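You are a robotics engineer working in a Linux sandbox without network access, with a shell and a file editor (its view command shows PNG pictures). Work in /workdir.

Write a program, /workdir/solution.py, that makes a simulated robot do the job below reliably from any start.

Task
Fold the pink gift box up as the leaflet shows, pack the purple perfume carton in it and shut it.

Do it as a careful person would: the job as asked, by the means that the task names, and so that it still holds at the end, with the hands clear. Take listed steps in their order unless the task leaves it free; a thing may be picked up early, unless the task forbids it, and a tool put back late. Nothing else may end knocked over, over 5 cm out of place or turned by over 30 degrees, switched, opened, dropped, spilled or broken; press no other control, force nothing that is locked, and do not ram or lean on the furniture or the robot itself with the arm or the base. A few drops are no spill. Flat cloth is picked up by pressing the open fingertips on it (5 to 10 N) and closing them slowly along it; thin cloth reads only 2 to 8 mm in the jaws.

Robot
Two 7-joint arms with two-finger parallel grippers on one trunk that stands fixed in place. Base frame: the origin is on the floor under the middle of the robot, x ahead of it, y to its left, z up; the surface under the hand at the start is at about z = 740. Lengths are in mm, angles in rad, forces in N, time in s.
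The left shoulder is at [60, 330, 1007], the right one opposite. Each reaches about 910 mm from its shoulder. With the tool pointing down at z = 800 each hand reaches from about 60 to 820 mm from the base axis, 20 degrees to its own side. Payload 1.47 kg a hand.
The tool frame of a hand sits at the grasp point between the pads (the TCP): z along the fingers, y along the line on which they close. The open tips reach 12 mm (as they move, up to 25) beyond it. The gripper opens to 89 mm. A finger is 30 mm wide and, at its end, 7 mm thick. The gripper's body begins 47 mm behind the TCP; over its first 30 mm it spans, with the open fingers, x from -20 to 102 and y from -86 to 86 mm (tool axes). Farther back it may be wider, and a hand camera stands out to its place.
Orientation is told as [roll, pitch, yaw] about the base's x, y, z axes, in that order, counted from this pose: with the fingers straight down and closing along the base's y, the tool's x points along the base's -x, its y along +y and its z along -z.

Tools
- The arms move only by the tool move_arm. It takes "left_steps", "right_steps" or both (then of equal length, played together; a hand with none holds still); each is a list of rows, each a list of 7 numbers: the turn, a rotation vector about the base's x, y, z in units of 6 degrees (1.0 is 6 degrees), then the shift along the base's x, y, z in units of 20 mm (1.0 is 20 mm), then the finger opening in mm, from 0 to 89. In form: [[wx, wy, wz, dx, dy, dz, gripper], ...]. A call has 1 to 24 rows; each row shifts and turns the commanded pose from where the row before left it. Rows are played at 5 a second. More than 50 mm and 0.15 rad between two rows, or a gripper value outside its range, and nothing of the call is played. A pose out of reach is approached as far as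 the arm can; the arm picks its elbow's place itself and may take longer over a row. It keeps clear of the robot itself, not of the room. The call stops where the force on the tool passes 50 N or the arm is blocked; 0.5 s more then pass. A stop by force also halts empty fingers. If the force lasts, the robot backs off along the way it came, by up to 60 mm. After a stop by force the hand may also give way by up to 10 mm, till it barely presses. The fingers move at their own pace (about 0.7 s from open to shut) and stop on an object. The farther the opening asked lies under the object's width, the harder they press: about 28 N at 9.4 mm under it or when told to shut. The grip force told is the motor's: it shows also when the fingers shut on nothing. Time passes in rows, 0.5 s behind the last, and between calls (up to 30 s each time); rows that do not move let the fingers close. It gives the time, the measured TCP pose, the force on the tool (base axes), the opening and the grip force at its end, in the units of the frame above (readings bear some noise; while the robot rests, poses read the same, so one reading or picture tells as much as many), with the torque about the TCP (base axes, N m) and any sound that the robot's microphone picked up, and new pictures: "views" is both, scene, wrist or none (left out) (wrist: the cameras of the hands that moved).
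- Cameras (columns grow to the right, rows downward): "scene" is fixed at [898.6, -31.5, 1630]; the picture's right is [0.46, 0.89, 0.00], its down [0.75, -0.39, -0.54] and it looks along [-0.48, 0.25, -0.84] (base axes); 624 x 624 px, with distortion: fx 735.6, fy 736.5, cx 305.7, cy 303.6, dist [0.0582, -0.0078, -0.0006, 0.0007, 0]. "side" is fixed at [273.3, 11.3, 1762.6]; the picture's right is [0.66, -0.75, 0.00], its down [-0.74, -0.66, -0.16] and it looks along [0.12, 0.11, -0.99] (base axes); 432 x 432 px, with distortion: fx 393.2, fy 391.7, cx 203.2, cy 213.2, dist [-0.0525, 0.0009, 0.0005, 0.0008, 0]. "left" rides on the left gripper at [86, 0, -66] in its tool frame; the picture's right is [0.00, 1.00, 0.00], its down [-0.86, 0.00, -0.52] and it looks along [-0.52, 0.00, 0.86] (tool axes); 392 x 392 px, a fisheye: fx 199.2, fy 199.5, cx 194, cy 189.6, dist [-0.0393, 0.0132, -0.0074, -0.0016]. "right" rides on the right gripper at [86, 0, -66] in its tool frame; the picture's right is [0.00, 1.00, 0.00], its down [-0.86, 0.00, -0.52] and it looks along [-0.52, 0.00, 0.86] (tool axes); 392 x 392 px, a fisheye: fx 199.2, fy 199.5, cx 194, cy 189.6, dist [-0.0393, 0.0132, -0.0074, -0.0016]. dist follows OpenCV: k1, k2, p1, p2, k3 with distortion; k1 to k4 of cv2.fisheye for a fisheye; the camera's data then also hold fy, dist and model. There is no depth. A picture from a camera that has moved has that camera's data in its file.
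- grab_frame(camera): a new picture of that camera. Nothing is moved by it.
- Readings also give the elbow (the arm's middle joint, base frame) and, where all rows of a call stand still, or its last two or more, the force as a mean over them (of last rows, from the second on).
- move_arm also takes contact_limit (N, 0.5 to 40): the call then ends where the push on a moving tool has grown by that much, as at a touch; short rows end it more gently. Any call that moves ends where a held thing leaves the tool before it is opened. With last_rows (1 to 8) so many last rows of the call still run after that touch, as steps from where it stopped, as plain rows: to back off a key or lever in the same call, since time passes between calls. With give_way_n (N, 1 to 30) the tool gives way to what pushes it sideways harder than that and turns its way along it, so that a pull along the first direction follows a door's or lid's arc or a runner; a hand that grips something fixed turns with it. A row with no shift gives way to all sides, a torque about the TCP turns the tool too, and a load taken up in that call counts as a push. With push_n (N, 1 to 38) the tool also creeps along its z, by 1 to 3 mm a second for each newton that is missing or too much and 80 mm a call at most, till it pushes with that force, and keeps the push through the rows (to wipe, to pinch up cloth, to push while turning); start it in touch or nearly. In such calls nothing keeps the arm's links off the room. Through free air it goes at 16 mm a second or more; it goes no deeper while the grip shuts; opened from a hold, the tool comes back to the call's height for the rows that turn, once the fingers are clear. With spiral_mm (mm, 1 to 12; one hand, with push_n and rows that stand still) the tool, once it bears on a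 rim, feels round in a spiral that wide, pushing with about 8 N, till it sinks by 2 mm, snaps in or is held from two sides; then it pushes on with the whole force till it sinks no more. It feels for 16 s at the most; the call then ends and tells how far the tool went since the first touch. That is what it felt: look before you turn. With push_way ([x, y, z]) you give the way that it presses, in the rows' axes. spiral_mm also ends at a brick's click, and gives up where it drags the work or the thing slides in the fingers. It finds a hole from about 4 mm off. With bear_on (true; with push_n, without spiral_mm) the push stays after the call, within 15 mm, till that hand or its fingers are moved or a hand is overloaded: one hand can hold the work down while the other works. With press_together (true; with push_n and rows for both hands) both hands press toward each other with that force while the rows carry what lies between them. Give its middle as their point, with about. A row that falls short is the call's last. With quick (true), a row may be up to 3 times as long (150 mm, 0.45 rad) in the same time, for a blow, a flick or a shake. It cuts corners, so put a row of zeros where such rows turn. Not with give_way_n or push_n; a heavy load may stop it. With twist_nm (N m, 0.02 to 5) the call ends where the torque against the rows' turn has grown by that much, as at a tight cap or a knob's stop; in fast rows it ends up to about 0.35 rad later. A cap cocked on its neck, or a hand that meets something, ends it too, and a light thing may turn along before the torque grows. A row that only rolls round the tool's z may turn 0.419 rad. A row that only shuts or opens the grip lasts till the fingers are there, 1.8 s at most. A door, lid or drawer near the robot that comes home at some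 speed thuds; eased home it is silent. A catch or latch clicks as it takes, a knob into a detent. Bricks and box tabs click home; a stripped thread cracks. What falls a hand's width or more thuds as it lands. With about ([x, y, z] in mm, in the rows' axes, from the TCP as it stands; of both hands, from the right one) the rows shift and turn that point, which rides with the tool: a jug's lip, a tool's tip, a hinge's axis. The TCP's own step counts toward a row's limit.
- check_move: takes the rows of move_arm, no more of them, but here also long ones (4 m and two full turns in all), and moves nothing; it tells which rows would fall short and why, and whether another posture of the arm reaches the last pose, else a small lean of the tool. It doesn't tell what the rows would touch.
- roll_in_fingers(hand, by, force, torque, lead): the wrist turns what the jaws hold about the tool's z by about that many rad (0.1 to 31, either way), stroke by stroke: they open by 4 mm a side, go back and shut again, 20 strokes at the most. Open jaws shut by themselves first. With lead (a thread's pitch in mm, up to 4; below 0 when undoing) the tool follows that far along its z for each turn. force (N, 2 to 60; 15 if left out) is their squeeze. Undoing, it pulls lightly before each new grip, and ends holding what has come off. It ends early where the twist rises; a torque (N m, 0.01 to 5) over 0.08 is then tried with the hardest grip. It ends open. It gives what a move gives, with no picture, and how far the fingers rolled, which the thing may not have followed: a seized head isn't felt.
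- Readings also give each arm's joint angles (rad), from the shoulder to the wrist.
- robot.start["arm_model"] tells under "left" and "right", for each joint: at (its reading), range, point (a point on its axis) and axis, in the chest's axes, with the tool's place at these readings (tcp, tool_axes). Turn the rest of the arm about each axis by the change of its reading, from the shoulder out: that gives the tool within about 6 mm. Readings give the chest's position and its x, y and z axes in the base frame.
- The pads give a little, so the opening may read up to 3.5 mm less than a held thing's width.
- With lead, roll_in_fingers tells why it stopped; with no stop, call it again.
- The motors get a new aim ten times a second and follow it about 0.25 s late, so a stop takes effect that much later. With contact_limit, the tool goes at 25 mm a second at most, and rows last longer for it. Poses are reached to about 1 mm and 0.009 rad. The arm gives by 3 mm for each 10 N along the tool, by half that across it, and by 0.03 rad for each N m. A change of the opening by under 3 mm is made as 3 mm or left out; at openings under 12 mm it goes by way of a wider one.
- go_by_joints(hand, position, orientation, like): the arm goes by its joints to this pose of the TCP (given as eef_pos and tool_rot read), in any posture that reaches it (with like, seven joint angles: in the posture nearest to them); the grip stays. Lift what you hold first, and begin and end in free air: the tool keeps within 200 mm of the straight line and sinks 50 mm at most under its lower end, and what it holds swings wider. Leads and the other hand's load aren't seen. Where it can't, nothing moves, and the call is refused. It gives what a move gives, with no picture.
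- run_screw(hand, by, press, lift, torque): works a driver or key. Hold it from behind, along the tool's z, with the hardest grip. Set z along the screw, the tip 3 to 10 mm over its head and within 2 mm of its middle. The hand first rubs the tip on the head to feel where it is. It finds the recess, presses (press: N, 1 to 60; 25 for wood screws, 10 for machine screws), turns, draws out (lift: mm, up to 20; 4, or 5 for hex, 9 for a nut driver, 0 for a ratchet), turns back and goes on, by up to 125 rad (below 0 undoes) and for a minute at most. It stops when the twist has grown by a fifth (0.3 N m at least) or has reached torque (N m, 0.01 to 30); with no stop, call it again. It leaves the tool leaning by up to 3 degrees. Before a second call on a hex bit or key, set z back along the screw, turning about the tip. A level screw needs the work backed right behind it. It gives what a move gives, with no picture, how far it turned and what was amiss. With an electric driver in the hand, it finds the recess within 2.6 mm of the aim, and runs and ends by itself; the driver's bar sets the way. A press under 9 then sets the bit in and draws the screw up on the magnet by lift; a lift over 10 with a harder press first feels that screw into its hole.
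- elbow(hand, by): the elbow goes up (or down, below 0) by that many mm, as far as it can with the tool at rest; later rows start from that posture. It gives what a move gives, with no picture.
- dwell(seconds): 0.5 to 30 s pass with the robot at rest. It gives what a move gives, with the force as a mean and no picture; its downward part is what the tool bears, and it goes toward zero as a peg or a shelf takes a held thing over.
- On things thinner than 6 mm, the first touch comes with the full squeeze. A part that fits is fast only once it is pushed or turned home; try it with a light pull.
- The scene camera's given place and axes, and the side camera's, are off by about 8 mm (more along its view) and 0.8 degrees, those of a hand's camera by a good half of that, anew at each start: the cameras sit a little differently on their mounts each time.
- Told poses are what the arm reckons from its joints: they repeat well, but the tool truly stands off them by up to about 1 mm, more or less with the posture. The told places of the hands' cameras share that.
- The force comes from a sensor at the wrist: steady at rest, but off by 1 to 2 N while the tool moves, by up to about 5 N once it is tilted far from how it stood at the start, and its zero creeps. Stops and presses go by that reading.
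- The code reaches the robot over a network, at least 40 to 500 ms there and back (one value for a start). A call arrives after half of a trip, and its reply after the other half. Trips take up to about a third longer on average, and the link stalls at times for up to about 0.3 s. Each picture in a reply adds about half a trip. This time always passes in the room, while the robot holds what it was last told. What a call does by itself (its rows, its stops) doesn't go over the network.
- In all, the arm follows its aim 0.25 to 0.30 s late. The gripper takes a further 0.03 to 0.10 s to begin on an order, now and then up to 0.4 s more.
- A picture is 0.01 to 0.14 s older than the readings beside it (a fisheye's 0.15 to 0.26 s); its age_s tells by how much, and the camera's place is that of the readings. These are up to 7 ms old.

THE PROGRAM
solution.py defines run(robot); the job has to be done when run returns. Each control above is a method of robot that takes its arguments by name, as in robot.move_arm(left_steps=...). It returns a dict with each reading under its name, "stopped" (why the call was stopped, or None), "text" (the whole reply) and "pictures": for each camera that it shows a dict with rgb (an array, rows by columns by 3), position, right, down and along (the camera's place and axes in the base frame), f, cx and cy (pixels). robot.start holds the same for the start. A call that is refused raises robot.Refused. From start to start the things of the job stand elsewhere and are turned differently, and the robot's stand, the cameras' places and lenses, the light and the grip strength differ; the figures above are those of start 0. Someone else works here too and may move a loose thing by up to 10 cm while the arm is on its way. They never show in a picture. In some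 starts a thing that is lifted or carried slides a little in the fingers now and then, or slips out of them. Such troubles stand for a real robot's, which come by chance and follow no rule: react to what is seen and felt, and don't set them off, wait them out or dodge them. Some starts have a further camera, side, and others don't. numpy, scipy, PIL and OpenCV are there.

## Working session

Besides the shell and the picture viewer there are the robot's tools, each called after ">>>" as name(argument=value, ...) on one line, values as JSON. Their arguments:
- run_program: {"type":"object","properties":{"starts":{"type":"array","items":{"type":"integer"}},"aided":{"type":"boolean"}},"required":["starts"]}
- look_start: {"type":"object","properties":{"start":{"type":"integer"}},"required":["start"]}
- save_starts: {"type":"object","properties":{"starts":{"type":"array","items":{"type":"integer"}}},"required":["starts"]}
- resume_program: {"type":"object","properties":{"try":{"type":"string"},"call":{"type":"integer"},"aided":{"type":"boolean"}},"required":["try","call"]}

Start 0 reads:
clock: 0.0
left_eef_pos: [422.8, 481.6, 1007.2]
left_tool_rot: [0.0, 0.0, 0.0]
left_ft_force: [0.0, 0.0, 0.0]
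left_moment: [0.0, 0.0, 0.0]
left_grip_width: 88.7
left_grasp_force: 0.1
left_joint angles: [-1.299, -0.414, 0.78, 2.204, 0.302, 1.253, 2.482]
left_elbow: [73.2, 239.9, 1290.1]
right_eef_pos: [462.0, -34.0, 1041.5]
right_tool_rot: [0.0, 0.0, -0.002]
right_ft_force: [0.0, 0.0, 0.0]
right_moment: [0.0, 0.0, 0.0]
right_grip_width: 88.7
right_grasp_force: 0.0
right_joint angles: [0.452, 0.068, 0.188, 1.747, -0.014, 1.326, -2.496]
right_elbow: [120.1, -289.9, 1296.0]
chest position: [0.1, -0.1, 1006.9]
chest axes: [[1.0, 0.0, 0.0], [0.0, 1.0, 0.0], [0.0, 0.0, 1.0]]
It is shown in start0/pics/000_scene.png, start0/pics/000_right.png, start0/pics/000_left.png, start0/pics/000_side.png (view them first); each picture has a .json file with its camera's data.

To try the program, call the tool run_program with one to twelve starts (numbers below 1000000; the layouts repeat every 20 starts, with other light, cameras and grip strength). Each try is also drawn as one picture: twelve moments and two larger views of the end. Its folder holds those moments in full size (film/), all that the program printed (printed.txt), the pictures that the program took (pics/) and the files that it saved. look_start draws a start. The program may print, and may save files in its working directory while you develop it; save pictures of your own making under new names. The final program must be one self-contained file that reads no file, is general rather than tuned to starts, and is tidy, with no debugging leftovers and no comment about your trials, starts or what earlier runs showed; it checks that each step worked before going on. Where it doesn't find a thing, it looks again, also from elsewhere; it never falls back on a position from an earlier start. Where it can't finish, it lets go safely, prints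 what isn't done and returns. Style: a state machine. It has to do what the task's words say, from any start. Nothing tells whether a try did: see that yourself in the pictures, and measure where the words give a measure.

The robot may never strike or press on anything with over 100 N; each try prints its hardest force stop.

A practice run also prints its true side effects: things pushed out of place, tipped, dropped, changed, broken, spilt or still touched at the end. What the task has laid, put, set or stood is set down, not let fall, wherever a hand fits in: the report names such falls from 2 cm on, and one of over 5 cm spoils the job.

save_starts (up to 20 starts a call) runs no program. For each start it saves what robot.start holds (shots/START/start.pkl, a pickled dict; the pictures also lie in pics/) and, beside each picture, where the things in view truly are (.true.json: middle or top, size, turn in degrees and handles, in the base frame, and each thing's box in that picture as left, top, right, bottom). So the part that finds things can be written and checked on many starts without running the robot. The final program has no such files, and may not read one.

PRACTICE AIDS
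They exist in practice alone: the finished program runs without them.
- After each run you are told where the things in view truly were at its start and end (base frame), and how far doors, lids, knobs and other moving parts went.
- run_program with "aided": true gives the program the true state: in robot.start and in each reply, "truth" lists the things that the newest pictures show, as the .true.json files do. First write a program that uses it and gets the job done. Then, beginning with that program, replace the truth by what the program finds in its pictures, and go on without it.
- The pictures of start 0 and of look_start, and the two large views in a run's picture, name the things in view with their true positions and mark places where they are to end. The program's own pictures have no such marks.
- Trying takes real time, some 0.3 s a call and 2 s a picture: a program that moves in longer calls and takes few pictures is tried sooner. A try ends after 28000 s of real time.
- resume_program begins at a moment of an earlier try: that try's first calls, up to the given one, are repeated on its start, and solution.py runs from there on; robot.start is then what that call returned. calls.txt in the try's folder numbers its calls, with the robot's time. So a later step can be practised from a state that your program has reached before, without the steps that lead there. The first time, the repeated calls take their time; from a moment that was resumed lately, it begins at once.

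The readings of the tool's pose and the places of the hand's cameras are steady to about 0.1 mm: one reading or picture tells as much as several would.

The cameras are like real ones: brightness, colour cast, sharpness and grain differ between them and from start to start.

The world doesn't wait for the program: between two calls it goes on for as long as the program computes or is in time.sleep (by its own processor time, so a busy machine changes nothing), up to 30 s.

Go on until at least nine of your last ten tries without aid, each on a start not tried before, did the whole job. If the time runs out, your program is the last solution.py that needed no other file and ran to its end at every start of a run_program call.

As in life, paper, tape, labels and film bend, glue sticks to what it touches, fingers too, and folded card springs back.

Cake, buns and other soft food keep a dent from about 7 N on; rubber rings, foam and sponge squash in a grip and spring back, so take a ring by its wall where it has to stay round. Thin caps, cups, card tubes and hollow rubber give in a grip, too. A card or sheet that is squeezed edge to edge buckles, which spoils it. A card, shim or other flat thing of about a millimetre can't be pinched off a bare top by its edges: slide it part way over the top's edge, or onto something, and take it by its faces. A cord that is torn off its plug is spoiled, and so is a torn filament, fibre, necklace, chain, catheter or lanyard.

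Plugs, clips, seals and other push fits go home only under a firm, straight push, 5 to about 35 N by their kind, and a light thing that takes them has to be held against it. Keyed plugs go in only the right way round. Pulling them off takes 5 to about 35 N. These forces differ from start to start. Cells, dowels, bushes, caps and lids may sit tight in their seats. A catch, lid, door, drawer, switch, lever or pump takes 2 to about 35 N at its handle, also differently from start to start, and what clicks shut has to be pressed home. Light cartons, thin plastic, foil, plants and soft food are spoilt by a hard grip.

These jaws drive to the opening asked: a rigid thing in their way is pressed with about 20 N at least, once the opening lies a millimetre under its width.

```bash
cd /workdir; ls -laR . | head -50; for f in start0/pics/*.json; do echo $f; cat $f; echo; done; nproc; free -g; python3 -V
```

```text
.:
total 16
drwxr-xr-x  4 agent agent 4096 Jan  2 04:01 .
drwxr-xr-x 22 root  root  4096 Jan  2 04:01 ..
drwxr-xr-x  2 agent agent 4096 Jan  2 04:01 pics
drwxr-xr-x  3 agent agent 4096 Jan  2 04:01 start0

./pics:
total 8
drwxr-xr-x 2 agent agent 4096 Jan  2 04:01 .
drwxr-xr-x 4 agent agent 4096 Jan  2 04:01 ..

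./start0:
total 12
drwxr-xr-x 3 agent agent 4096 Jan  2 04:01 .
drwxr-xr-x 4 agent agent 4096 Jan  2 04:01 ..
drwxr-xr-x 2 agent agent 4096 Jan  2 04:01 pics

./start0/pics:
total 1292
drwxr-xr-x 2 agent agent   4096 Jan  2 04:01 .
drwxr-xr-x 3 agent agent   4096 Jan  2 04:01 ..
-rw-r--r-- 1 agent agent    269 Jan  1  1970 000_left.json
-rw-r--r-- 1 agent agent 250951 Jan  1  1970 000_left.png
-rw-r--r-- 1 agent agent    268 Jan  1  1970 000_right.json
-rw-r--r-- 1 agent agent 209398 Jan  1  1970 000_right.png
-rw-r--r-- 1 agent agent    271 Jan  1  1970 000_scene.json
-rw-r--r-- 1 agent agent 557517 Jan  1  1970 000_scene.png
-rw-r--r-- 1 agent agent    273 Jan  1  1970 000_side.json
-rw-r--r-- 1 agent agent 266434 Jan  1  1970 000_side.png
start0/pics/000_left.json
{"position": [336.1, 481.4, 1073.6], "right": [-0.0011, 1.0, 0.0009], "down": [0.8552, 0.0004, 0.5184], "along": [0.5184, 0.0013, -0.8552], "f": 199.2, "cx": 194.0, "cy": 189.6, "fy": 199.5, "dist": [-0.0393, 0.0132, -0.0074, -0.0016], "model": "fisheye", "age_s": 0.2}
start0/pics/000_right.json
{"position": [375.4, -35.2, 1106.9], "right": [0.0004, 1.0, 0.001], "down": [0.8555, -0.0008, 0.518], "along": [0.518, 0.0006, -0.8555], "f": 199.2, "cx": 194.0, "cy": 189.6, "fy": 199.5, "dist": [-0.0393, 0.0132, -0.0074, -0.0016], "model": "fisheye", "age_s": 0.203}
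start0/pics/000_scene.json
{"position": [898.6, -31.5, 1630.0], "right": [0.459, 0.8884, 0.0], "down": [0.7453, -0.3851, -0.5442], "along": [-0.4835, 0.2498, -0.839], "f": 735.6, "cx": 305.7, "cy": 303.6, "fy": 736.5, "dist": [0.0582, -0.0078, -0.0006, 0.0007, 0], "model": "radial", "age_s": 0.03}
start0/pics/000_side.json
{"position": [273.3, 11.3, 1762.6], "right": [0.6636, -0.7481, 0.0], "down": [-0.7385, -0.6552, -0.1592], "along": [0.1191, 0.1057, -0.9872], "f": 393.2, "cx": 203.2, "cy": 213.2, "fy": 391.7, "dist": [-0.0525, 0.0009, 0.0005, 0.0008, 0], "model": "radial", "age_s": 0.023}
2
               total        used        free      shared  buff/cache   available
Mem:               3           0           3           0           0           3
Swap:              0           0           0
Python 3.13.15
```

View /workdir/start0/pics/000_scene.png

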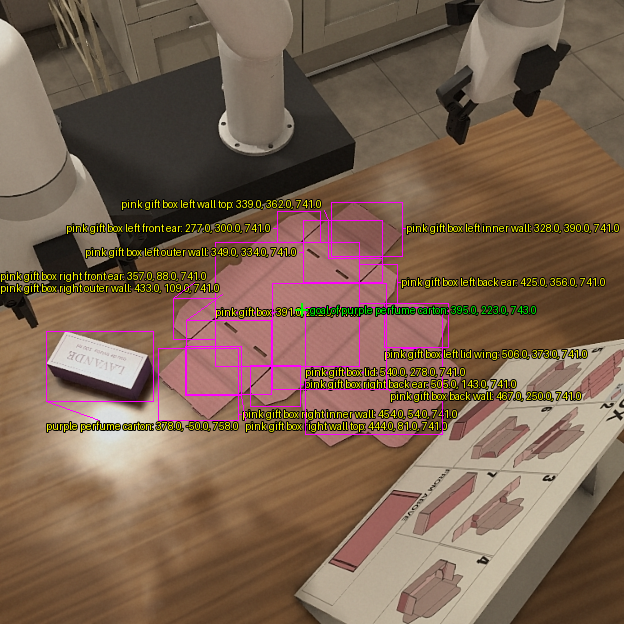

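View /workdir/start0/pics/000_right.png

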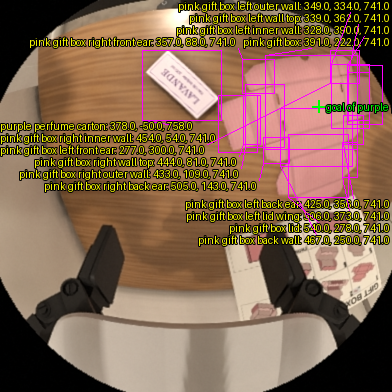

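View /workdir/start0/pics/000_left.png

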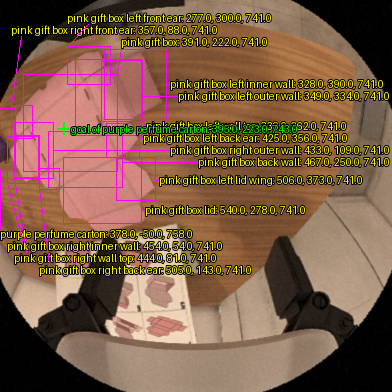

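View /workdir/start0/pics/000_side.png

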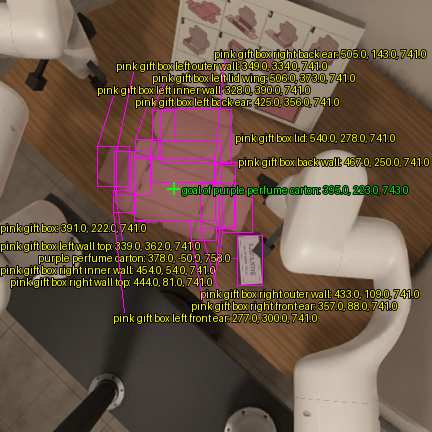

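>>> save_starts(starts=[0,1,2,3,4,5,6,7,8,9,10,11,12,13,14,15,16,17,18,19])

```text
shots/0: start.pkl, pics/000_scene.true.json, pics/000_right.true.json, pics/000_left.true.json, pics/000_side.true.json
shots/1: start.pkl, pics/000_scene.true.json, pics/000_right.true.json, pics/000_left.true.json, pics/000_side.true.json
shots/2: start.pkl, pics/000_scene.true.json, pics/000_right.true.json, pics/000_left.true.json, pics/000_side.true.json
shots/3: start.pkl, pics/000_scene.true.json, pics/000_right.true.json, pics/000_left.true.json, pics/000_side.true.json
shots/4: start.pkl, pics/000_scene.true.json, pics/000_right.true.json, pics/000_left.true.json, pics/000_side.true.json
shots/5: start.pkl, pics/000_scene.true.json, pics/000_right.true.json, pics/000_left.true.json, pics/000_side.true.json
shots/6: start.pkl, pics/000_scene.true.json, pics/000_right.true.json, pics/000_left.true.json, pics/000_side.true.json
shots/7: start.pkl, pics/000_scene.true.json, pics/000_right.true.json, pics/000_left.true.json, pics/000_side.true.json
shots/8: start.pkl, pics/000_scene.true.json, pics/000_right.true.json, pics/000_left.true.json, pics/000_side.true.json
shots/9: start.pkl, pics/000_scene.true.json, pics/000_right.true.json, pics/000_left.true.json, pics/000_side.true.json
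shots/10: start.pkl, pics/000_scene.true.json, pics/000_right.true.json, pics/000_left.true.json, pics/000_side.true.json
shots/11: start.pkl, pics/000_scene.true.json, pics/000_right.true.json, pics/000_left.true.json, pics/000_side.true.json
shots/12: start.pkl, pics/000_scene.true.json, pics/000_right.true.json, pics/000_left.true.json, pics/000_side.true.json
shots/13: start.pkl, pics/000_scene.true.json, pics/000_right.true.json, pics/000_left.true.json, pics/000_side.true.json
shots/14: start.pkl, pics/000_scene.true.json, pics/000_right.true.json, pics/000_left.true.json, pics/000_side.true.json
shots/15: start.pkl, pics/000_scene.true.json, pics/000_right.true.json, pics/000_left.true.json, pics/000_side.true.json
shots/16: start.pkl, pics/000_scene.true.json, pics/000_right.true.json, pics/000_left.true.json, pics/000_side.true.json
shots/17: start.pkl, pics/000_scene.true.json, pics/000_right.true.json, pics/000_left.true.json, pics/000_side.true.json
shots/18: start.pkl, pics/000_scene.true.json, pics/000_right.true.json, pics/000_left.true.json, pics/000_side.true.json
shots/19: start.pkl, pics/000_scene.true.json, pics/000_right.true.json, pics/000_left.true.json, pics/000_side.true.json
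```

```bash
cd /workdir; ls shots/0 shots/0/pics shots/1/pics; cat shots/0/pics/000_scene.true.json; echo; python3 -c "
import pickle
d=pickle.load(open('shots/0/start.pkl','rb'))
for k,v in d.items():
    if k=='pictures':
        for c,p in v.items(): print(c,{a:(b.shape if hasattr(b,'shape') and b.size>10 else b) for a,b in p.items()})
    else: print(k,repr(v))
"
```

```text
shots/0:
pics
start.pkl

shots/0/pics:
000_left.json
000_left.png
000_left.true.json
000_right.json
000_right.png
000_right.true.json
000_scene.json
000_scene.png
000_scene.true.json
000_side.json
000_side.png
000_side.true.json

shots/1/pics:
000_left.json
000_left.png
000_left.true.json
000_right.json
000_right.png
000_right.true.json
000_scene.json
000_scene.png
000_scene.true.json
000_side.json
000_side.png
000_side.true.json
{"time_s": 0.0, "things": [{"name": "pink gift box", "centre": [391.0, 222.0, 741.0], "size": [186.0, 108.0, 3.0], "yaw": -70.0, "tilt": 0, "foot_top_z": [740.0, 743.0], "box": [215, 242, 359, 366]}, {"name": "purple perfume carton", "centre": [378.0, -50.0, 758.0], "size": [120.0, 52.0, 36.0], "yaw": -135.0, "tilt": 0, "foot_top_z": [740.0, 776.0], "box": [46, 331, 153, 401]}, {"name": "pink gift box inside", "top": [395.0, 223.0, 743.0], "size": [142.0, 81.0], "yaw": -70.0}, {"name": "pink gift box left back ear", "centre": [425.0, 356.0, 741.0], "handles": [[415.0, 372.0, 741.0]], "moves": "turns", "axis": [0.94, 0.35, 0.0], "pivot": [436.0, 334.0, 741.0], "now": 0.0, "shut_open": [90.0, 0.0], "box": [359, 264, 397, 303]}, {"name": "pink gift box left inner wall", "centre": [328.0, 390.0, 741.0], "handles": [[322.0, 407.0, 741.0]], "moves": "turns", "axis": [0.94, 0.35, 0.0], "pivot": [337.0, 365.0, 741.0], "now": 0.0, "shut_open": [90.0, 0.0], "box": [331, 202, 402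, 256]}, {"name": "pink gift box left lid wing", "centre": [506.0, 373.0, 741.0], "handles": [[511.0, 392.0, 741.0]], "moves": "turns", "axis": [0.94, 0.35, 0.0], "pivot": [510.0, 354.0, 741.0], "now": 0.0, "shut_open": [90.0, 0.0], "box": [384, 303, 448, 347]}, {"name": "pink gift box left wall top", "centre": [339.0, 362.0, 741.0], "moves": "turns", "axis": [0.94, 0.35, 0.0], "pivot": [340.0, 359.0, 741.0], "now": 0.0, "shut_open": [90.0, 0.0], "box": [328, 220, 382, 258]}, {"name": "pink gift box right inner wall", "centre": [454.0, 54.0, 741.0], "handles": [[460.0, 37.0, 741.0]], "moves": "turns", "axis": [-0.94, -0.35, 0.0], "pivot": [445.0, 78.0, 741.0], "now": 0.0, "shut_open": [90.0, 0.0], "box": [158, 348, 238, 420]}, {"name": "pink gift box left outer wall", "centre": [349.0, 334.0, 741.0], "moves": "turns", "axis": [0.94, 0.35, 0.0], "pivot": [358.0, 309.0, 741.0], "now": -0.0, "shut_open": [90.0, 0.0], "box": [303, 220, 382, 282]}, {"name": "pink gift box right wall top", "centre": [444.0, 81.0, 741.0], "moves": "turns", "axis": [-0.94, -0.35, 0.0], "pivot": [442.0, 85.0, 741.0], "now": 0.0, "shut_open": [90.0, 0.0], "box": [185, 346, 241, 395]}, {"name": "pink gift box right outer wall", "centre": [433.0, 109.0, 741.0], "moves": "turns", "axis": [-0.94, -0.35, 0.0], "pivot": [424.0, 134.0, 741.0], "now": -0.0, "shut_open": [90.0, 0.0], "box": [186, 320, 271, 394]}, {"name": "pink gift box right front ear", "centre": [357.0, 88.0, 741.0], "handles": [[367.0, 72.0, 741.0]], "moves": "turns", "axis": [-0.94, -0.35, 0.0], "pivot": [346.0, 109.0, 741.0], "now": -0.0, "shut_open": [90.0, 0.0], "box": [173, 298, 215, 339]}, {"name": "pink gift box right back ear", "centre": [505.0, 143.0, 741.0], "handles": [[508.0, 125.0, 741.0]], "moves": "turns", "axis": [-0.94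, -0.35, 0.0], "pivot": [499.0, 166.0, 741.0], "now": 0.0, "shut_open": [90.0, 0.0], "box": [250, 365, 300, 406]}, {"name": "pink gift box left front ear", "centre": [277.0, 300.0, 741.0], "handles": [[274.0, 319.0, 741.0]], "moves": "turns", "axis": [0.94, 0.35, 0.0], "pivot": [283.0, 278.0, 741.0], "now": -0.0, "shut_open": [90.0, 0.0], "box": [277, 211, 320, 242]}, {"name": "pink gift box lid", "centre": [540.0, 278.0, 741.0], "moves": "turns", "axis": [0.35, -0.94, 0.0], "pivot": [491.0, 259.0, 741.0], "now": -0.0, "shut_open": [90.0, 0.0], "box": [305, 307, 442, 434]}, {"name": "pink gift box back wall", "centre": [467.0, 250.0, 741.0], "moves": "turns", "axis": [0.35, -0.94, 0.0], "pivot": [442.0, 241.0, 741.0], "now": -0.0, "shut_open": [90.0, 0.0], "box": [272, 283, 386, 389]}]}
stopped None
text 'clock: 0.0\nleft_eef_pos: [422.8, 481.6, 1007.2]\nleft_tool_rot: [0.0, 0.0, 0.0]\nleft_ft_force: [0.0, 0.0, 0.0]\nleft_moment: [0.0, 0.0, 0.0]\nleft_grip_width: 88.7\nleft_grasp_force: 0.1\nleft_joint angles: [-1.299, -0.414, 0.78, 2.204, 0.302, 1.253, 2.482]\nleft_elbow: [73.2, 239.9, 1290.1]\nright_eef_pos: [462.0, -34.0, 1041.5]\nright_tool_rot: [0.0, 0.0, -0.002]\nright_ft_force: [0.0, 0.0, 0.0]\nright_moment: [0.0, 0.0, 0.0]\nright_grip_width: 88.7\nright_grasp_force: 0.0\nright_joint angles: [0.452, 0.068, 0.188, 1.747, -0.014, 1.326, -2.496]\nright_elbow: [120.1, -289.9, 1296.0]\nchest position: [0.1, -0.1, 1006.9]\nchest axes: [[1.0, 0.0, 0.0], [0.0, 1.0, 0.0], [0.0, 0.0, 1.0]]'
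clock 0.0
left_eef_pos [422.8, 481.6, 1007.2]
left_tool_rot [0.0, 0.0, 0.0]
left_ft_force [0.0, 0.0, 0.0]
left_moment [0.0, 0.0, 0.0]
left_grip_width 88.7
left_grasp_force 0.1
left_joint angles [-1.299, -0.414, 0.78, 2.204, 0.302, 1.253, 2.482]
left_elbow [73.2, 239.9, 1290.1]
right_eef_pos [462.0, -34.0, 1041.5]
right_tool_rot [0.0, 0.0, -0.002]
right_ft_force [0.0, 0.0, 0.0]
right_moment [0.0, 0.0, 0.0]
right_grip_width 88.7
right_grasp_force 0.0
right_joint angles [0.452, 0.068, 0.188, 1.747, -0.014, 1.326, -2.496]
right_elbow [120.1, -289.9, 1296.0]
chest position [0.1, -0.1, 1006.9]
chest axes [[1.0, 0.0, 0.0], [0.0, 1.0, 0.0], [0.0, 0.0, 1.0]]
scene {'position': array([ 898.6,  -31.5, 1630. ]), 'right': array([0.459 , 0.8884, 0.    ]), 'down': array([ 0.7453, -0.3851, -0.5442]), 'along': array([-0.4835,  0.2498, -0.839 ]), 'f': 735.6, 'cx': 305.7, 'cy': 303.6, 'fy': 736.5, 'dist': array([ 0.0582, -0.0078, -0.0006,  0.0007,  0.    ]), 'model': 'radial', 'age_s': 0.03, 'rgb': (624, 624, 3)}
right {'position': array([ 375.4,  -35.2, 1106.9]), 'right': array([4.e-04, 1.e+00, 1.e-03]), 'down': array([ 8.555e-01, -8.000e-04,  5.180e-01]), 'along': array([ 5.180e-01,  6.000e-04, -8.555e-01]), 'f': 199.2, 'cx': 194.0, 'cy': 189.6, 'fy': 199.5, 'dist': array([-0.0393,  0.0132, -0.0074, -0.0016]), 'model': 'fisheye', 'age_s': 0.203, 'rgb': (392, 392, 3)}
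left {'position': array([ 336.1,  481.4, 1073.6]), 'right': array([-1.1e-03,  1.0e+00,  9.0e-04]), 'down': array([8.552e-01, 4.000e-04, 5.184e-01]), 'along': array([ 0.5184,  0.0013, -0.8552]), 'f': 199.2, 'cx': 194.0, 'cy': 189.6, 'fy': 199.5, 'dist': array([-0.0393,  0.0132, -0.0074, -0.0016]), 'model': 'fisheye', 'age_s': 0.2, 'rgb': (392, 392, 3)}
side {'position': array([ 273.3,   11.3, 1762.6]), 'right': array([ 0.6636, -0.7481,  0.    ]), 'down': array([-0.7385, -0.6552, -0.1592]), 'along': array([ 0.1191,  0.1057, -0.9872]), 'f': 393.2, 'cx': 203.2, 'cy': 213.2, 'fy': 391.7, 'dist': array([-0.0525,  0.0009,  0.0005,  0.0008,  0.    ]), 'model': 'radial', 'age_s': 0.023, 'rgb': (432, 432, 3)}
arm_model {'left': {'at': [-1.29905, -0.41329, 0.77999, 2.20365, 0.30212, 1.25384, 2.48203], 'range': [[-3.05433, 3.05433], [-2.02458, 2.05949], [-3.05433, 3.05433], [-0.05236, 3.15905], [-3.05433, 3.05433], [-1.65806, 3.10669], [-3.05433, 3.05433]], 'point': [[60.0, 330.0, 0.0], [60.0, 330.0, 0.0], [28.4, 216.6, 268.3], [73.1, 239.7, 283.3], [362.7, 435.0, 247.0], [362.7, 435.0, 247.0], [422.8, 481.6, 150.0]], 'axis': [[0.0, 0.0, -1.0], [-0.9633, 0.2685, 0.0], [0.1078, 0.3869, -0.9158], [-0.512, 0.8112, 0.2824], [-0.751, -0.5823, 0.3113], [-0.6128, 0.7902, -0.0003], [-0.0004, 0.0, 1.0]], 'slides': [False, False, False, False, False, False, False], 'tcp': [422.8, 481.6, 0.2], 'tool_axes': [[-1.0, 0.0, -0.0004], [0.0, 1.0, 0.0], [0.0004, 0.0, -1.0]]}, 'right': {'at': [0.45291, 0.06842, 0.18902, 1.74777, -0.01326, 1.32662, -2.49547], 'range': [[-3.05433, 3.05433], [-2.02458, 2.05949], [-3.05433, 3.05433], [-0.05236, 3.15905], [-3.05433, 3.05433], [-1.65806, 3.10669], [-3.05433, 3.05433]], 'point': [[60.0, -330.0, 0.0], [60.0, -330.0, 0.0], [78.0, -321.2, 292.3], [120.0, -289.9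, 288.8], [401.2, -79.7, 281.2], [401.2, -79.7, 281.2], [461.9, -34.0, 184.2]], 'axis': [[0.0, 0.0, 1.0], [-0.4375, 0.8992, 0.0], [0.0615, 0.0299, 0.9977], [-0.5983, 0.8011, 0.0128], [0.7756, 0.5831, -0.2418], [-0.6009, 0.7993, 0.0], [-0.0001, 0.0, -1.0]], 'slides': [False, False, False, False, False, False, False], 'tcp': [461.9, -34.0, 34.4], 'tool_axes': [[-1.0, 0.0015, 0.0001], [0.0015, 1.0, 0.0], [-0.0001, 0.0, -1.0]]}}
```

```bash
cd /workdir; python3 -c "
import json,glob,os,pickle
import numpy as np
from PIL import Image
ims=[]
for s in range(20):
    d=pickle.load(open(f'shots/{s}/start.pkl','rb'))
    th={}
    for f in glob.glob(f'shots/{s}/pics/*.true.json'):
        for t in json.load(open(f))['things']: th[t['name']]=t
    b=th['pink gift box'];c=th.get('purple perfume carton')
    print(s,list(d['pictures']),b['centre'],b['size'],b['yaw'],'| carton',c['centre'],c['size'],c['yaw'],'|',th['pink gift box inside']['size'], d['left_eef_pos'],d['right_eef_pos'],d['pictures']['scene']['position'],d['chest position'])
    if s<3: print(list(th))
    ims.append(d['pictures']['scene']['rgb'])
for k in range(0,20,4):
    Image.fromarray(np.vstack([np.hstack(ims[k:k+2]),np.hstack(ims[k+2:k+4])])).save(f'pics/m{k}.png')
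"
```

```text
0 ['scene', 'right', 'left', 'side'] [391.0, 222.0, 741.0] [186.0, 108.0, 3.0] -70.0 | carton [378.0, -50.0, 758.0] [120.0, 52.0, 36.0] -135.0 | [142.0, 81.0] [422.8, 481.6, 1007.2] [462.0, -34.0, 1041.5] [ 898.6  -31.5 1630. ] [0.1, -0.1, 1006.9]
['pink gift box', 'purple perfume carton', 'pink gift box inside', 'pink gift box left back ear', 'pink gift box left inner wall', 'pink gift box left lid wing', 'pink gift box left wall top', 'pink gift box right inner wall', 'pink gift box left outer wall', 'pink gift box right wall top', 'pink gift box right outer wall', 'pink gift box right front ear', 'pink gift box right back ear', 'pink gift box left front ear', 'pink gift box lid', 'pink gift box back wall']
1 ['scene', 'right', 'left', 'side'] [429.0, 80.0, 741.0] [186.0, 108.0, 3.0] 27.0 | carton [372.0, -173.0, 758.0] [120.0, 52.0, 36.0] 172.0 | [142.0, 81.0] [431.0, 169.4, 1047.5] [528.3, -212.5, 989.4] [ -72.8 -251.  1483.4] [0.1, -0.1, 1007.0]
['pink gift box', 'purple perfume carton', 'pink gift box inside', 'pink gift box back wall', 'pink gift box right back ear', 'pink gift box lid', 'pink gift box right lid wing', 'pink gift box right outer wall', 'pink gift box right wall top', 'pink gift box front wall', 'pink gift box left front ear', 'pink gift box left back ear', 'pink gift box right inner wall', 'gift box leaflet', 'pink gift box tuck flap', 'pink gift box left lid wing']
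2 ['scene', 'right', 'left', 'side'] [455.0, 133.0, 741.0] [186.0, 108.0, 3.0] -44.0 | carton [473.0, -112.0, 758.0] [120.0, 52.0, 36.0] 38.0 | [142.0, 81.0] [541.1, 322.8, 990.9] [441.1, -140.6, 1057.2] [  62.4 -321.9 1528.9] [-0.2, 0.4, 1007.2]
['pink gift box', 'purple perfume carton', 'pink gift box inside', 'pink gift box left lid wing', 'pink gift box lid', 'pink gift box tuck flap', 'pink gift box left back ear', 'pink gift box back wall', 'pink gift box right lid wing', 'pink gift box left outer wall', 'pink gift box left wall top', 'pink gift box right back ear', 'pink gift box left inner wall', 'pink gift box right front ear', 'gift box leaflet', 'pink gift box right outer wall']
3 ['scene', 'right', 'left', 'side'] [475.0, 142.0, 741.0] [186.0, 108.0, 3.0] -97.0 | carton [557.0, -112.0, 758.0] [120.0, 52.0, 36.0] 21.0 | [142.0, 81.0] [407.9, 219.1, 1082.5] [513.9, -88.1, 1017.9] [ 315.4  755.1 1336.6] [-0.1, 0.1, 1006.8]
4 ['scene', 'right', 'left', 'side'] [444.0, 110.0, 741.0] [186.0, 108.0, 3.0] -45.0 | carton [497.0, -155.0, 758.0] [120.0, 52.0, 36.0] 174.0 | [142.0, 81.0] [417.3, 199.5, 1083.9] [438.9, -145.8, 1011.7] [-143.3  844.6 1521.6] [-0.0, -0.0, 1006.9]
5 ['scene', 'right', 'left', 'side'] [432.0, 45.0, 741.0] [186.0, 108.0, 3.0] -81.0 | carton [492.0, -238.0, 758.0] [120.0, 52.0, 36.0] -143.0 | [142.0, 81.0] [441.8, 136.7, 1024.7] [431.8, -166.9, 1055.7] [ 139.9  553.  1408.4] [-0.1, -0.0, 1007.1]
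6 ['scene', 'right', 'left', 'side'] [421.0, 216.0, 741.0] [186.0, 108.0, 3.0] -59.0 | carton [470.0, -132.0, 758.0] [120.0, 52.0, 36.0] 45.0 | [142.0, 81.0] [507.5, 429.0, 997.8] [546.6, -90.9, 999.1] [  54.9 -211.6 1570.1] [0.0, -0.0, 1007.0]
7 ['scene', 'right', 'left', 'side'] [462.0, 150.0, 741.0] [186.0, 108.0, 3.0] -96.0 | carton [602.0, -80.0, 758.0] [120.0, 52.0, 36.0] -132.0 | [142.0, 81.0] [407.9, 219.0, 1059.4] [457.1, -69.8, 979.5] [ 136.5  948.7 1664.9] [0.1, -0.0, 1007.1]
8 ['scene', 'right', 'left', 'side'] [437.0, 188.0, 741.0] [186.0, 108.0, 3.0] -82.0 | carton [510.0, -57.0, 758.0] [120.0, 52.0, 36.0] 7.0 | [142.0, 81.0] [386.8, 254.2, 1082.5] [388.5, -48.9, 1062.0] [  41.   709.  1414.3] [-0.1, 0.1, 1007.0]
9 ['scene', 'right', 'left', 'side'] [402.0, 72.0, 741.0] [186.0, 108.0, 3.0] -122.0 | carton [447.0, -282.0, 758.0] [120.0, 52.0, 36.0] 95.0 | [142.0, 81.0] [436.4, 154.4, 1029.3] [516.8, -241.7, 1008.2] [ 349.6  636.2 1379.3] [-0.0, 0.1, 1007.1]
10 ['scene', 'right', 'left', 'side'] [386.0, 130.0, 741.0] [186.0, 108.0, 3.0] -98.0 | carton [412.0, -139.0, 758.0] [120.0, 52.0, 36.0] -118.0 | [142.0, 81.0] [462.6, 267.5, 1031.8] [445.7, -124.3, 1056.4] [ 168.1 1013.6 1544.9] [-0.1, -0.1, 1007.1]
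11 ['scene', 'right', 'left', 'side'] [413.0, -12.0, 741.0] [186.0, 108.0, 3.0] -79.0 | carton [567.0, -280.0, 758.0] [120.0, 52.0, 36.0] 107.0 | [142.0, 81.0] [451.4, 102.2, 1029.0] [372.7, -274.5, 1082.4] [ 181.1  516.5 1413.2] [-0.0, 0.0, 1007.0]
12 ['scene', 'right', 'left', 'side'] [496.0, 246.0, 741.0] [186.0, 108.0, 3.0] -108.0 | carton [542.0, -98.0, 758.0] [120.0, 52.0, 36.0] 39.0 | [142.0, 81.0] [508.0, 431.2, 988.0] [561.4, -29.2, 974.8] [ 967.2  501.4 1583.6] [0.1, -0.1, 1006.9]
13 ['scene', 'right', 'left', 'side'] [494.0, 101.0, 741.0] [186.0, 108.0, 3.0] -73.0 | carton [555.0, -170.0, 758.0] [120.0, 52.0, 36.0] -164.0 | [142.0, 81.0] [442.4, 255.4, 1003.1] [439.6, -145.3, 1045.1] [ 447.3  855.7 1750.6] [-0.1, -0.0, 1006.9]
14 ['scene', 'right', 'left', 'side'] [479.0, 66.0, 741.0] [186.0, 108.0, 3.0] -34.0 | carton [460.0, -214.0, 758.0] [120.0, 52.0, 36.0] 6.0 | [142.0, 81.0] [407.7, 219.4, 1083.8] [435.3, -157.1, 1026.3] [ 411.8  600.3 1452. ] [0.1, 0.0, 1006.8]
15 ['scene', 'right', 'left', 'side'] [364.0, -49.0, 741.0] [186.0, 108.0, 3.0] -97.0 | carton [442.0, -322.0, 758.0] [120.0, 52.0, 36.0] -57.0 | [142.0, 81.0] [459.9, 52.8, 977.9] [443.3, -310.0, 1004.6] [  60.4  548.2 1394.8] [0.1, -0.1, 1007.1]
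16 ['scene', 'right', 'left', 'side'] [376.0, 27.0, 741.0] [186.0, 108.0, 3.0] -46.0 | carton [387.0, -323.0, 758.0] [120.0, 52.0, 36.0] 102.0 | [142.0, 81.0] [437.8, 149.4, 999.0] [542.0, -281.9, 1009.1] [  -4.5  853.5 1528. ] [-0.0, 0.1, 1007.1]
17 ['scene', 'right', 'left', 'side'] [527.0, 14.0, 741.0] [186.0, 108.0, 3.0] -68.0 | carton [532.0, -295.0, 758.0] [120.0, 52.0, 36.0] -4.0 | [142.0, 81.0] [372.7, 120.0, 1077.0] [480.6, -232.4, 1011.1] [ 187.8  476.8 1511.7] [-0.0, -0.0, 1007.1]
18 ['scene', 'right', 'left', 'side'] [392.0, 183.0, 741.0] [186.0, 108.0, 3.0] -118.0 | carton [505.0, -245.0, 758.0] [120.0, 52.0, 36.0] -57.0 | [142.0, 81.0] [451.1, 270.0, 1009.7] [371.8, -124.0, 1078.7] [ 354.1  732.  1375.9] [0.0, -0.1, 1007.0]
19 ['scene', 'right', 'left', 'side'] [475.0, 153.0, 741.0] [186.0, 108.0, 3.0] -106.0 | carton [490.0, -96.0, 758.0] [120.0, 52.0, 36.0] -170.0 | [142.0, 81.0] [437.4, 307.3, 1043.1] [387.5, -51.7, 1055.2] [ 232.   740.9 1355.9] [0.1, 0.1, 1007.1]
```

View /workdir/pics/m0.png

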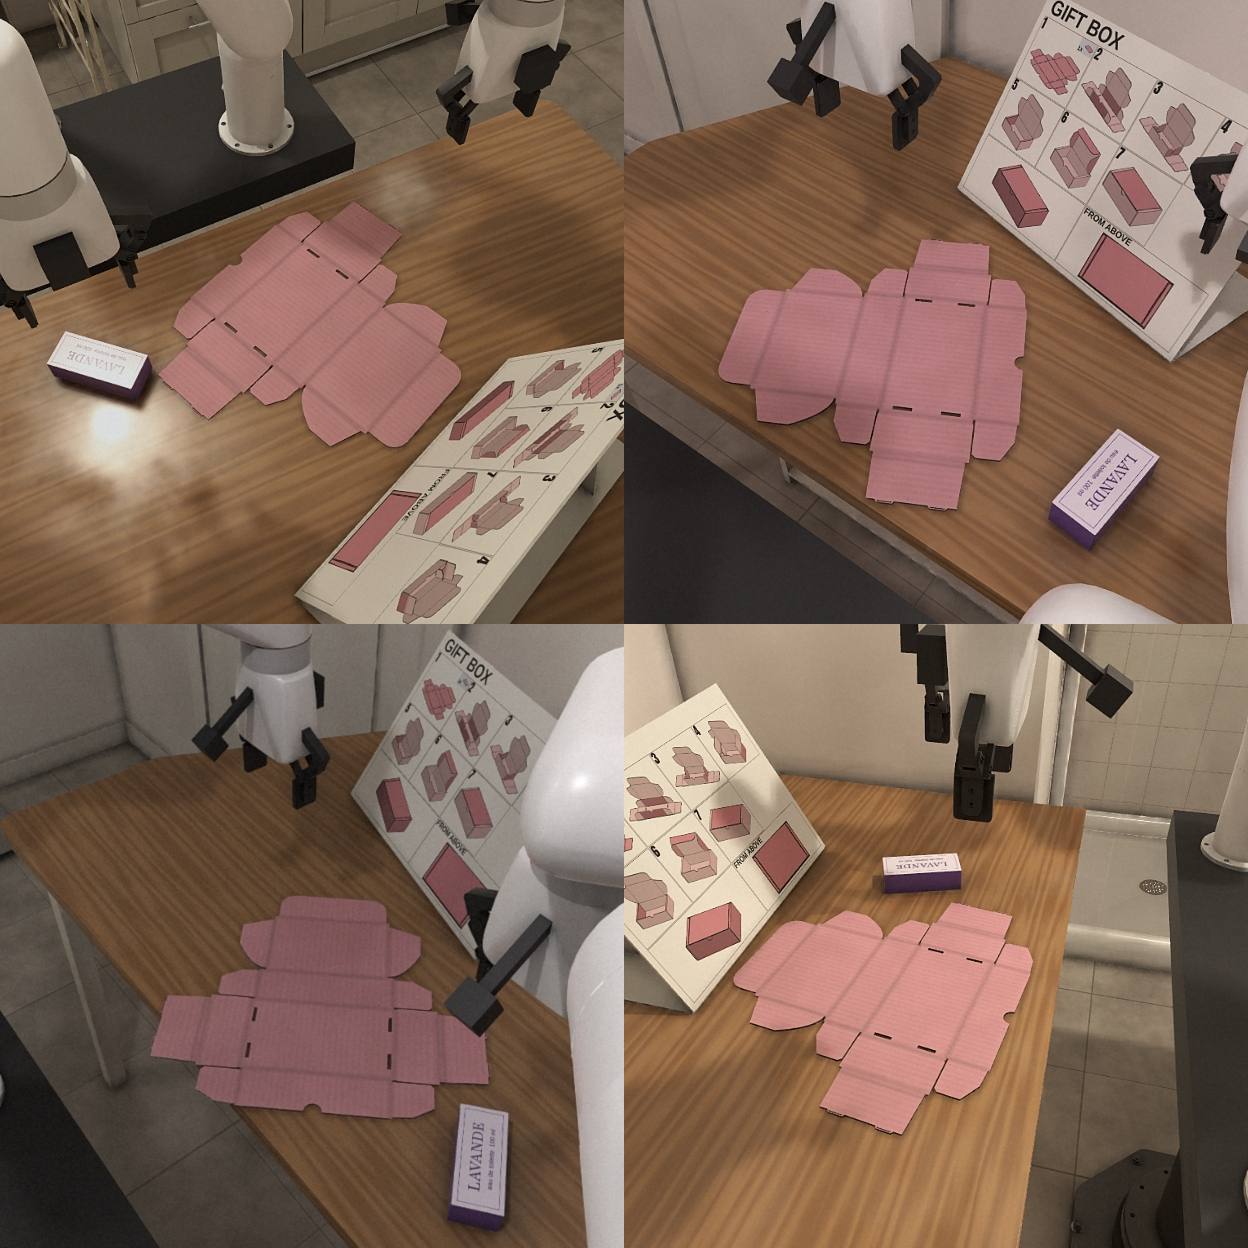

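```bash
cd /workdir; python3 -c "
import pickle
import numpy as np, cv2
from PIL import Image
ims=[]
for s in range(4,20):
    d=pickle.load(open(f'shots/{s}/start.pkl','rb'))
    im=cv2.resize(d['pictures']['scene']['rgb'],(400,400),interpolation=cv2.INTER_AREA)
    cv2.putText(im,str(s),(5,25),0,0.9,(255,255,0),2)
    ims.append(im)
Image.fromarray(np.vstack([np.hstack(ims[k:k+4]) for k in range(0,16,4)])).save('pics/all.jpg',quality=88)
"; python3 - <<'E'
import json,glob,numpy as np
# gather geometry in the box frame
from collections import defaultdict
acc=defaultdict(list)
for s in range(20):
    th={}
    for f in glob.glob(f'/workdir/shots/{s}/pics/*.true.json'):
        for t in json.load(open(f))['things']: th[t['name']]=t
    b=th['pink gift box'];c=np.array(b['centre']);
    # refine yaw from inner walls
    y=np.radians(b['yaw'])
    if 'pink gift box left inner wall' in th and 'pink gift box right inner wall' in th:
        d=np.array(th['pink gift box right inner wall']['handles'][0])-np.array(th['pink gift box left inner wall']['handles'][0]); y=np.arctan2(d[1],d[0])
    else: continue
    R=np.array([[np.cos(y),np.sin(y),0],[-np.sin(y),np.cos(y),0],[0,0,1]])
    for n,t in th.items():
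        if n.startswith('pink'):
            for k in ('centre','pivot','top'):
                if k in t: acc[n,k].append(R@(np.array(t[k])-c))
            if 'handles' in t: acc[n,'handle'].append(R@(np.array(t['handles'][0])-c))
            if 'axis' in t: acc[n,'axis'].append(R@(np.array(t['axis'])))
    if 'gift box leaflet' in th: print(s,{k:v for k,v in th['gift box leaflet'].items() if k!='box'})
for k in sorted(acc): print(k,len(acc[k]),np.round(np.mean(acc[k],0),1))
E
```

```text
6 {'name': 'gift box leaflet', 'centre': [756.0, 103.0, 873.0], 'size': [420.0, 193.0, 265.0], 'yaw': -107.0, 'tilt': 0, 'foot_top_z': [740.0, 1005.0]}
('pink gift box', 'centre') 16 [0. 0. 0.]
('pink gift box back wall', 'axis') 16 [ 1. -0.  0.]
('pink gift box back wall', 'centre') 16 [-0.  80.6  0. ]
('pink gift box back wall', 'pivot') 16 [ 0.1 54.   0. ]
('pink gift box front wall', 'axis') 12 [-1.  0.  0.]
('pink gift box front wall', 'centre') 12 [ -0.  -80.3   0. ]
('pink gift box front wall', 'pivot') 12 [ -0.2 -54.    0. ]
('pink gift box inside', 'top') 16 [-0.1  4.   2. ]
('pink gift box left back ear', 'axis') 15 [0. 1. 0.]
('pink gift box left back ear', 'centre') 15 [-113.6   79.1    0. ]
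('pink gift box left back ear', 'handle') 15 [-132.    75.1    0. ]
('pink gift box left back ear', 'pivot') 15 [-89.8  81.2   0. ]
('pink gift box left front ear', 'axis') 14 [0. 1. 0.]
('pink gift box left front ear', 'centre') 14 [-113.5  -79.3    0. ]
('pink gift box left front ear', 'handle') 14 [-131.9  -75.3    0. ]
('pink gift box left front ear', 'pivot') 14 [-90.1 -81.4   0. ]
('pink gift box left inner wall', 'axis') 16 [0. 1. 0.]
('pink gift box left inner wall', 'centre') 16 [-1.793e+02  1.000e-01  0.000e+00]
('pink gift box left inner wall', 'handle') 16 [-1.974e+02  1.000e-01  0.000e+00]
('pink gift box left inner wall', 'pivot') 16 [-153.2   -0.     0. ]
('pink gift box left lid wing', 'axis') 12 [0. 1. 0.]
('pink gift box left lid wing', 'centre') 12 [-101.1  160.4    0. ]
('pink gift box left lid wing', 'handle') 12 [-118.1  171.8    0. ]
('pink gift box left lid wing', 'pivot') 12 [-82.2 157.7   0. ]
('pink gift box left outer wall', 'axis') 16 [0. 1. 0.]
('pink gift box left outer wall', 'centre') 16 [-120.    0.    0.]
('pink gift box left outer wall', 'pivot') 16 [-93.4  -0.1   0. ]
('pink gift box left wall top', 'axis') 16 [0. 1. 0.]
('pink gift box left wall top', 'centre') 16 [-150.   -0.    0.]
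('pink gift box left wall top', 'pivot') 16 [-1.464e+02 -1.000e-01  0.000e+00]
('pink gift box lid', 'axis') 11 [ 1. -0.  0.]
('pink gift box lid', 'centre') 11 [  0.  159.4   0. ]
('pink gift box lid', 'pivot') 11 [ -0.2 107.    0. ]
('pink gift box right back ear', 'axis') 11 [-0. -1.  0.]
('pink gift box right back ear', 'centre') 11 [113.4  79.    0. ]
('pink gift box right back ear', 'handle') 11 [131.8  75.3   0. ]
('pink gift box right back ear', 'pivot') 11 [89.9 81.1  0. ]
('pink gift box right front ear', 'axis') 11 [-0. -1.  0.]
('pink gift box right front ear', 'centre') 11 [113.3 -79.1   0. ]
('pink gift box right front ear', 'handle') 11 [131.9 -75.2   0. ]
('pink gift box right front ear', 'pivot') 11 [ 89.8 -81.3   0. ]
('pink gift box right inner wall', 'axis') 16 [-0. -1.  0.]
('pink gift box right inner wall', 'centre') 16 [ 1.791e+02 -1.000e-01  0.000e+00]
('pink gift box right inner wall', 'handle') 16 [1.973e+02 1.000e-01 0.000e+00]
('pink gift box right inner wall', 'pivot') 16 [153.2  -0.    0. ]
('pink gift box right lid wing', 'axis') 8 [-0. -1.  0.]
('pink gift box right lid wing', 'centre') 8 [101.4 160.3   0. ]
('pink gift box right lid wing', 'handle') 8 [118. 172.   0.]
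('pink gift box right lid wing', 'pivot') 8 [ 82.1 157.6   0. ]
('pink gift box right outer wall', 'axis') 14 [-0. -1.  0.]
('pink gift box right outer wall', 'centre') 14 [1.199e+02 1.000e-01 0.000e+00]
('pink gift box right outer wall', 'pivot') 14 [93.2 -0.   0. ]
('pink gift box right wall top', 'axis') 15 [-0. -1.  0.]
('pink gift box right wall top', 'centre') 15 [149.9   0.    0. ]
('pink gift box right wall top', 'pivot') 15 [ 1.462e+02 -1.000e-01  0.000e+00]
('pink gift box tuck flap', 'axis') 4 [1. 0. 0.]
('pink gift box tuck flap', 'centre') 4 [ -0.3 234.9   0. ]
('pink gift box tuck flap', 'handle') 4 [-2.0e-01  2.5e+02  0.0e+00]
('pink gift box tuck flap', 'pivot') 4 [ -0.5 211.6   0. ]
```

View /workdir/pics/all.jpg

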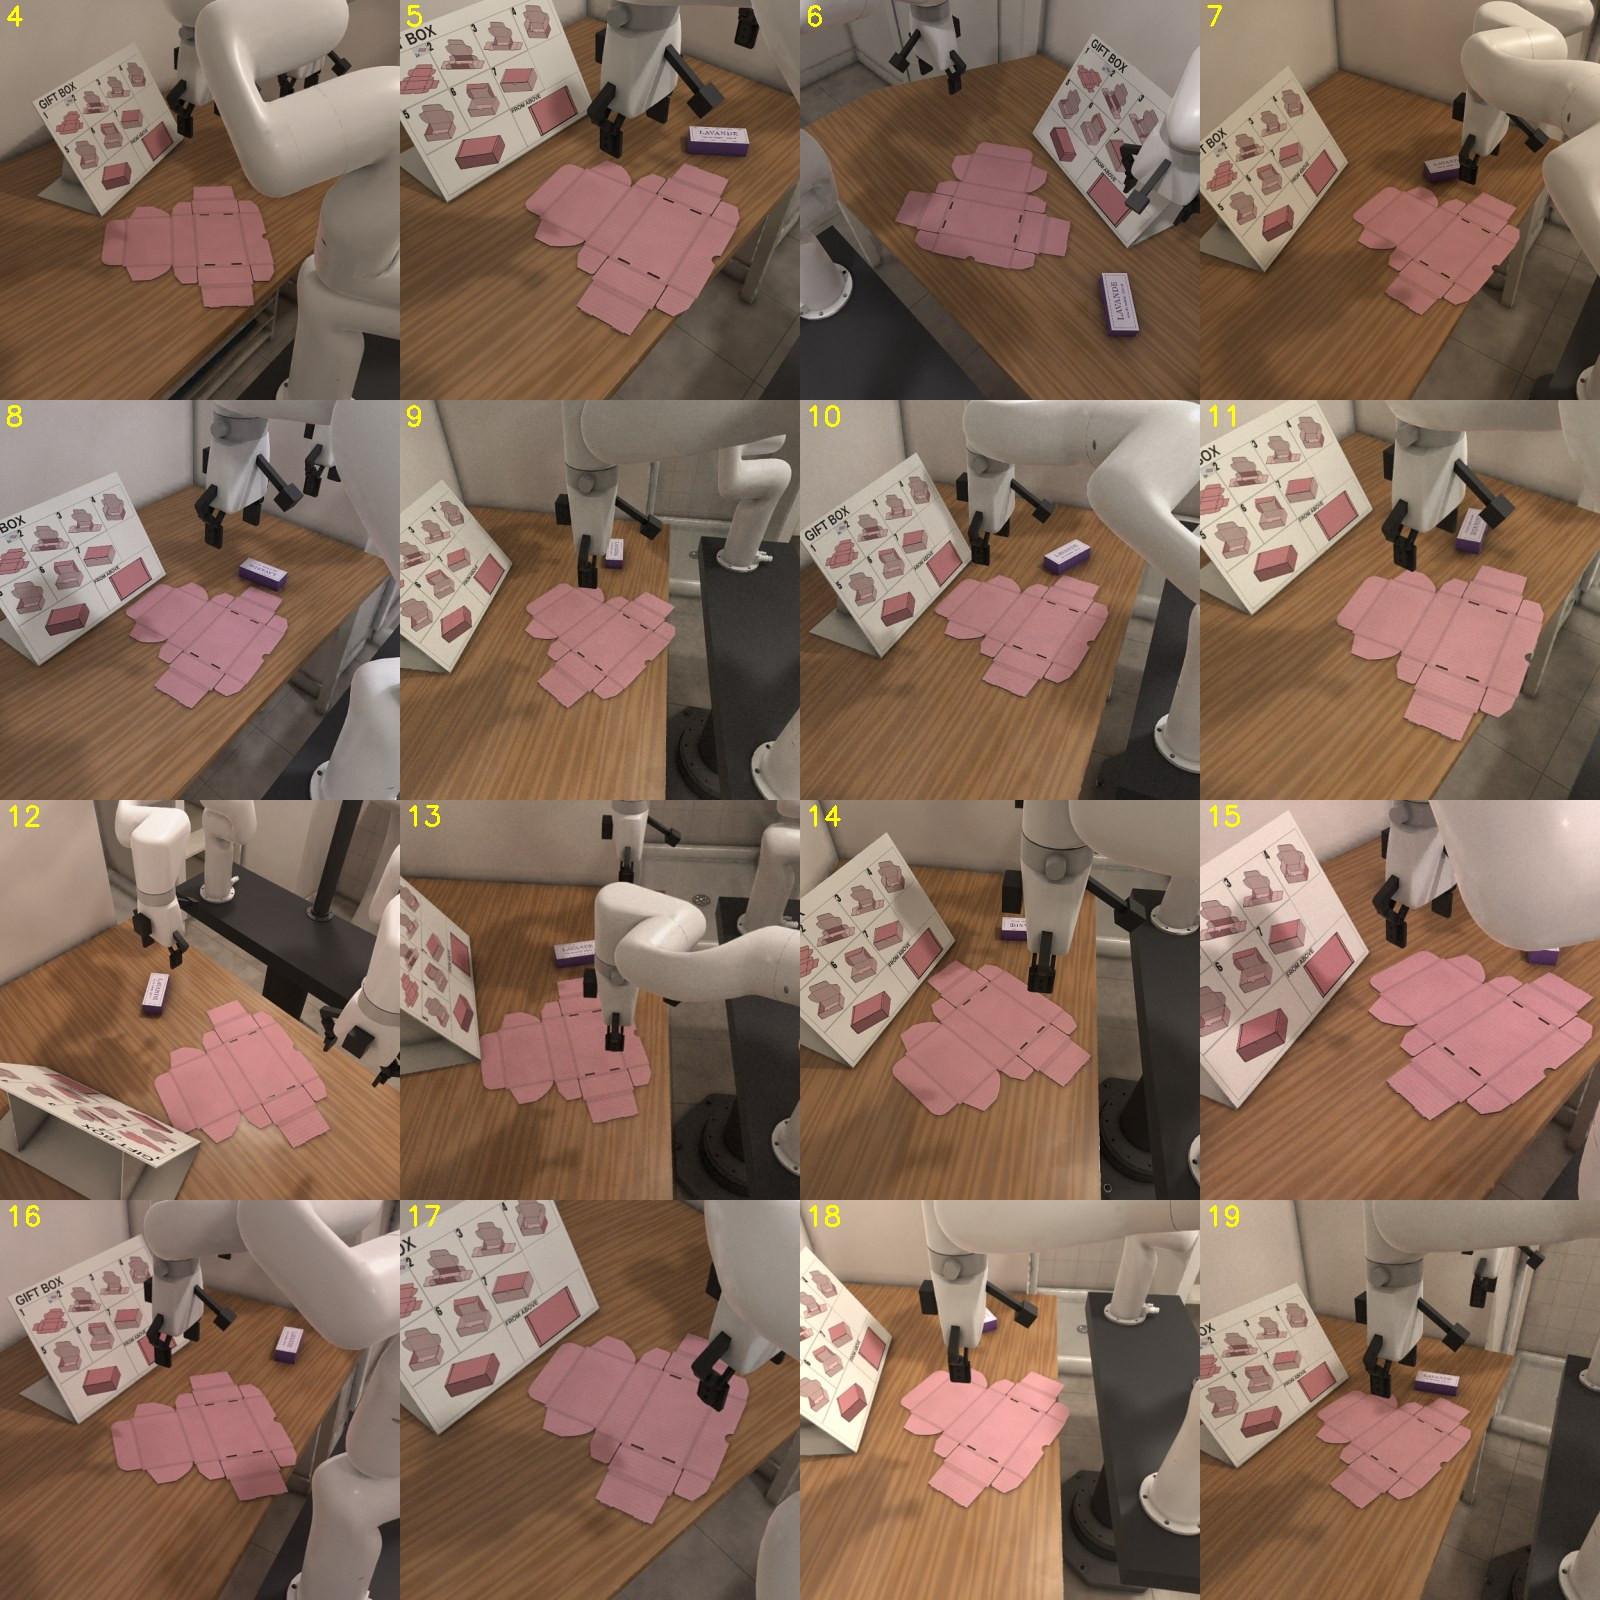

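```bash
cd /workdir; python3 -c "
import pickle
import numpy as np, cv2
from PIL import Image
def g(s,box,k):
    d=pickle.load(open(f'shots/{s}/start.pkl','rb'))
    im=d['pictures']['scene']['rgb'][box[1]:box[3],box[0]:box[2]]
    return cv2.resize(im,None,fx=k,fy=k,interpolation=cv2.INTER_CUBIC)
a=g(17,(0,0,330,360),2.5);b=g(5,(0,0,330,360),2.5)
Image.fromarray(np.hstack([a,b])).save('pics/leaf.jpg',quality=92)
"
```

```text
(no output)
```

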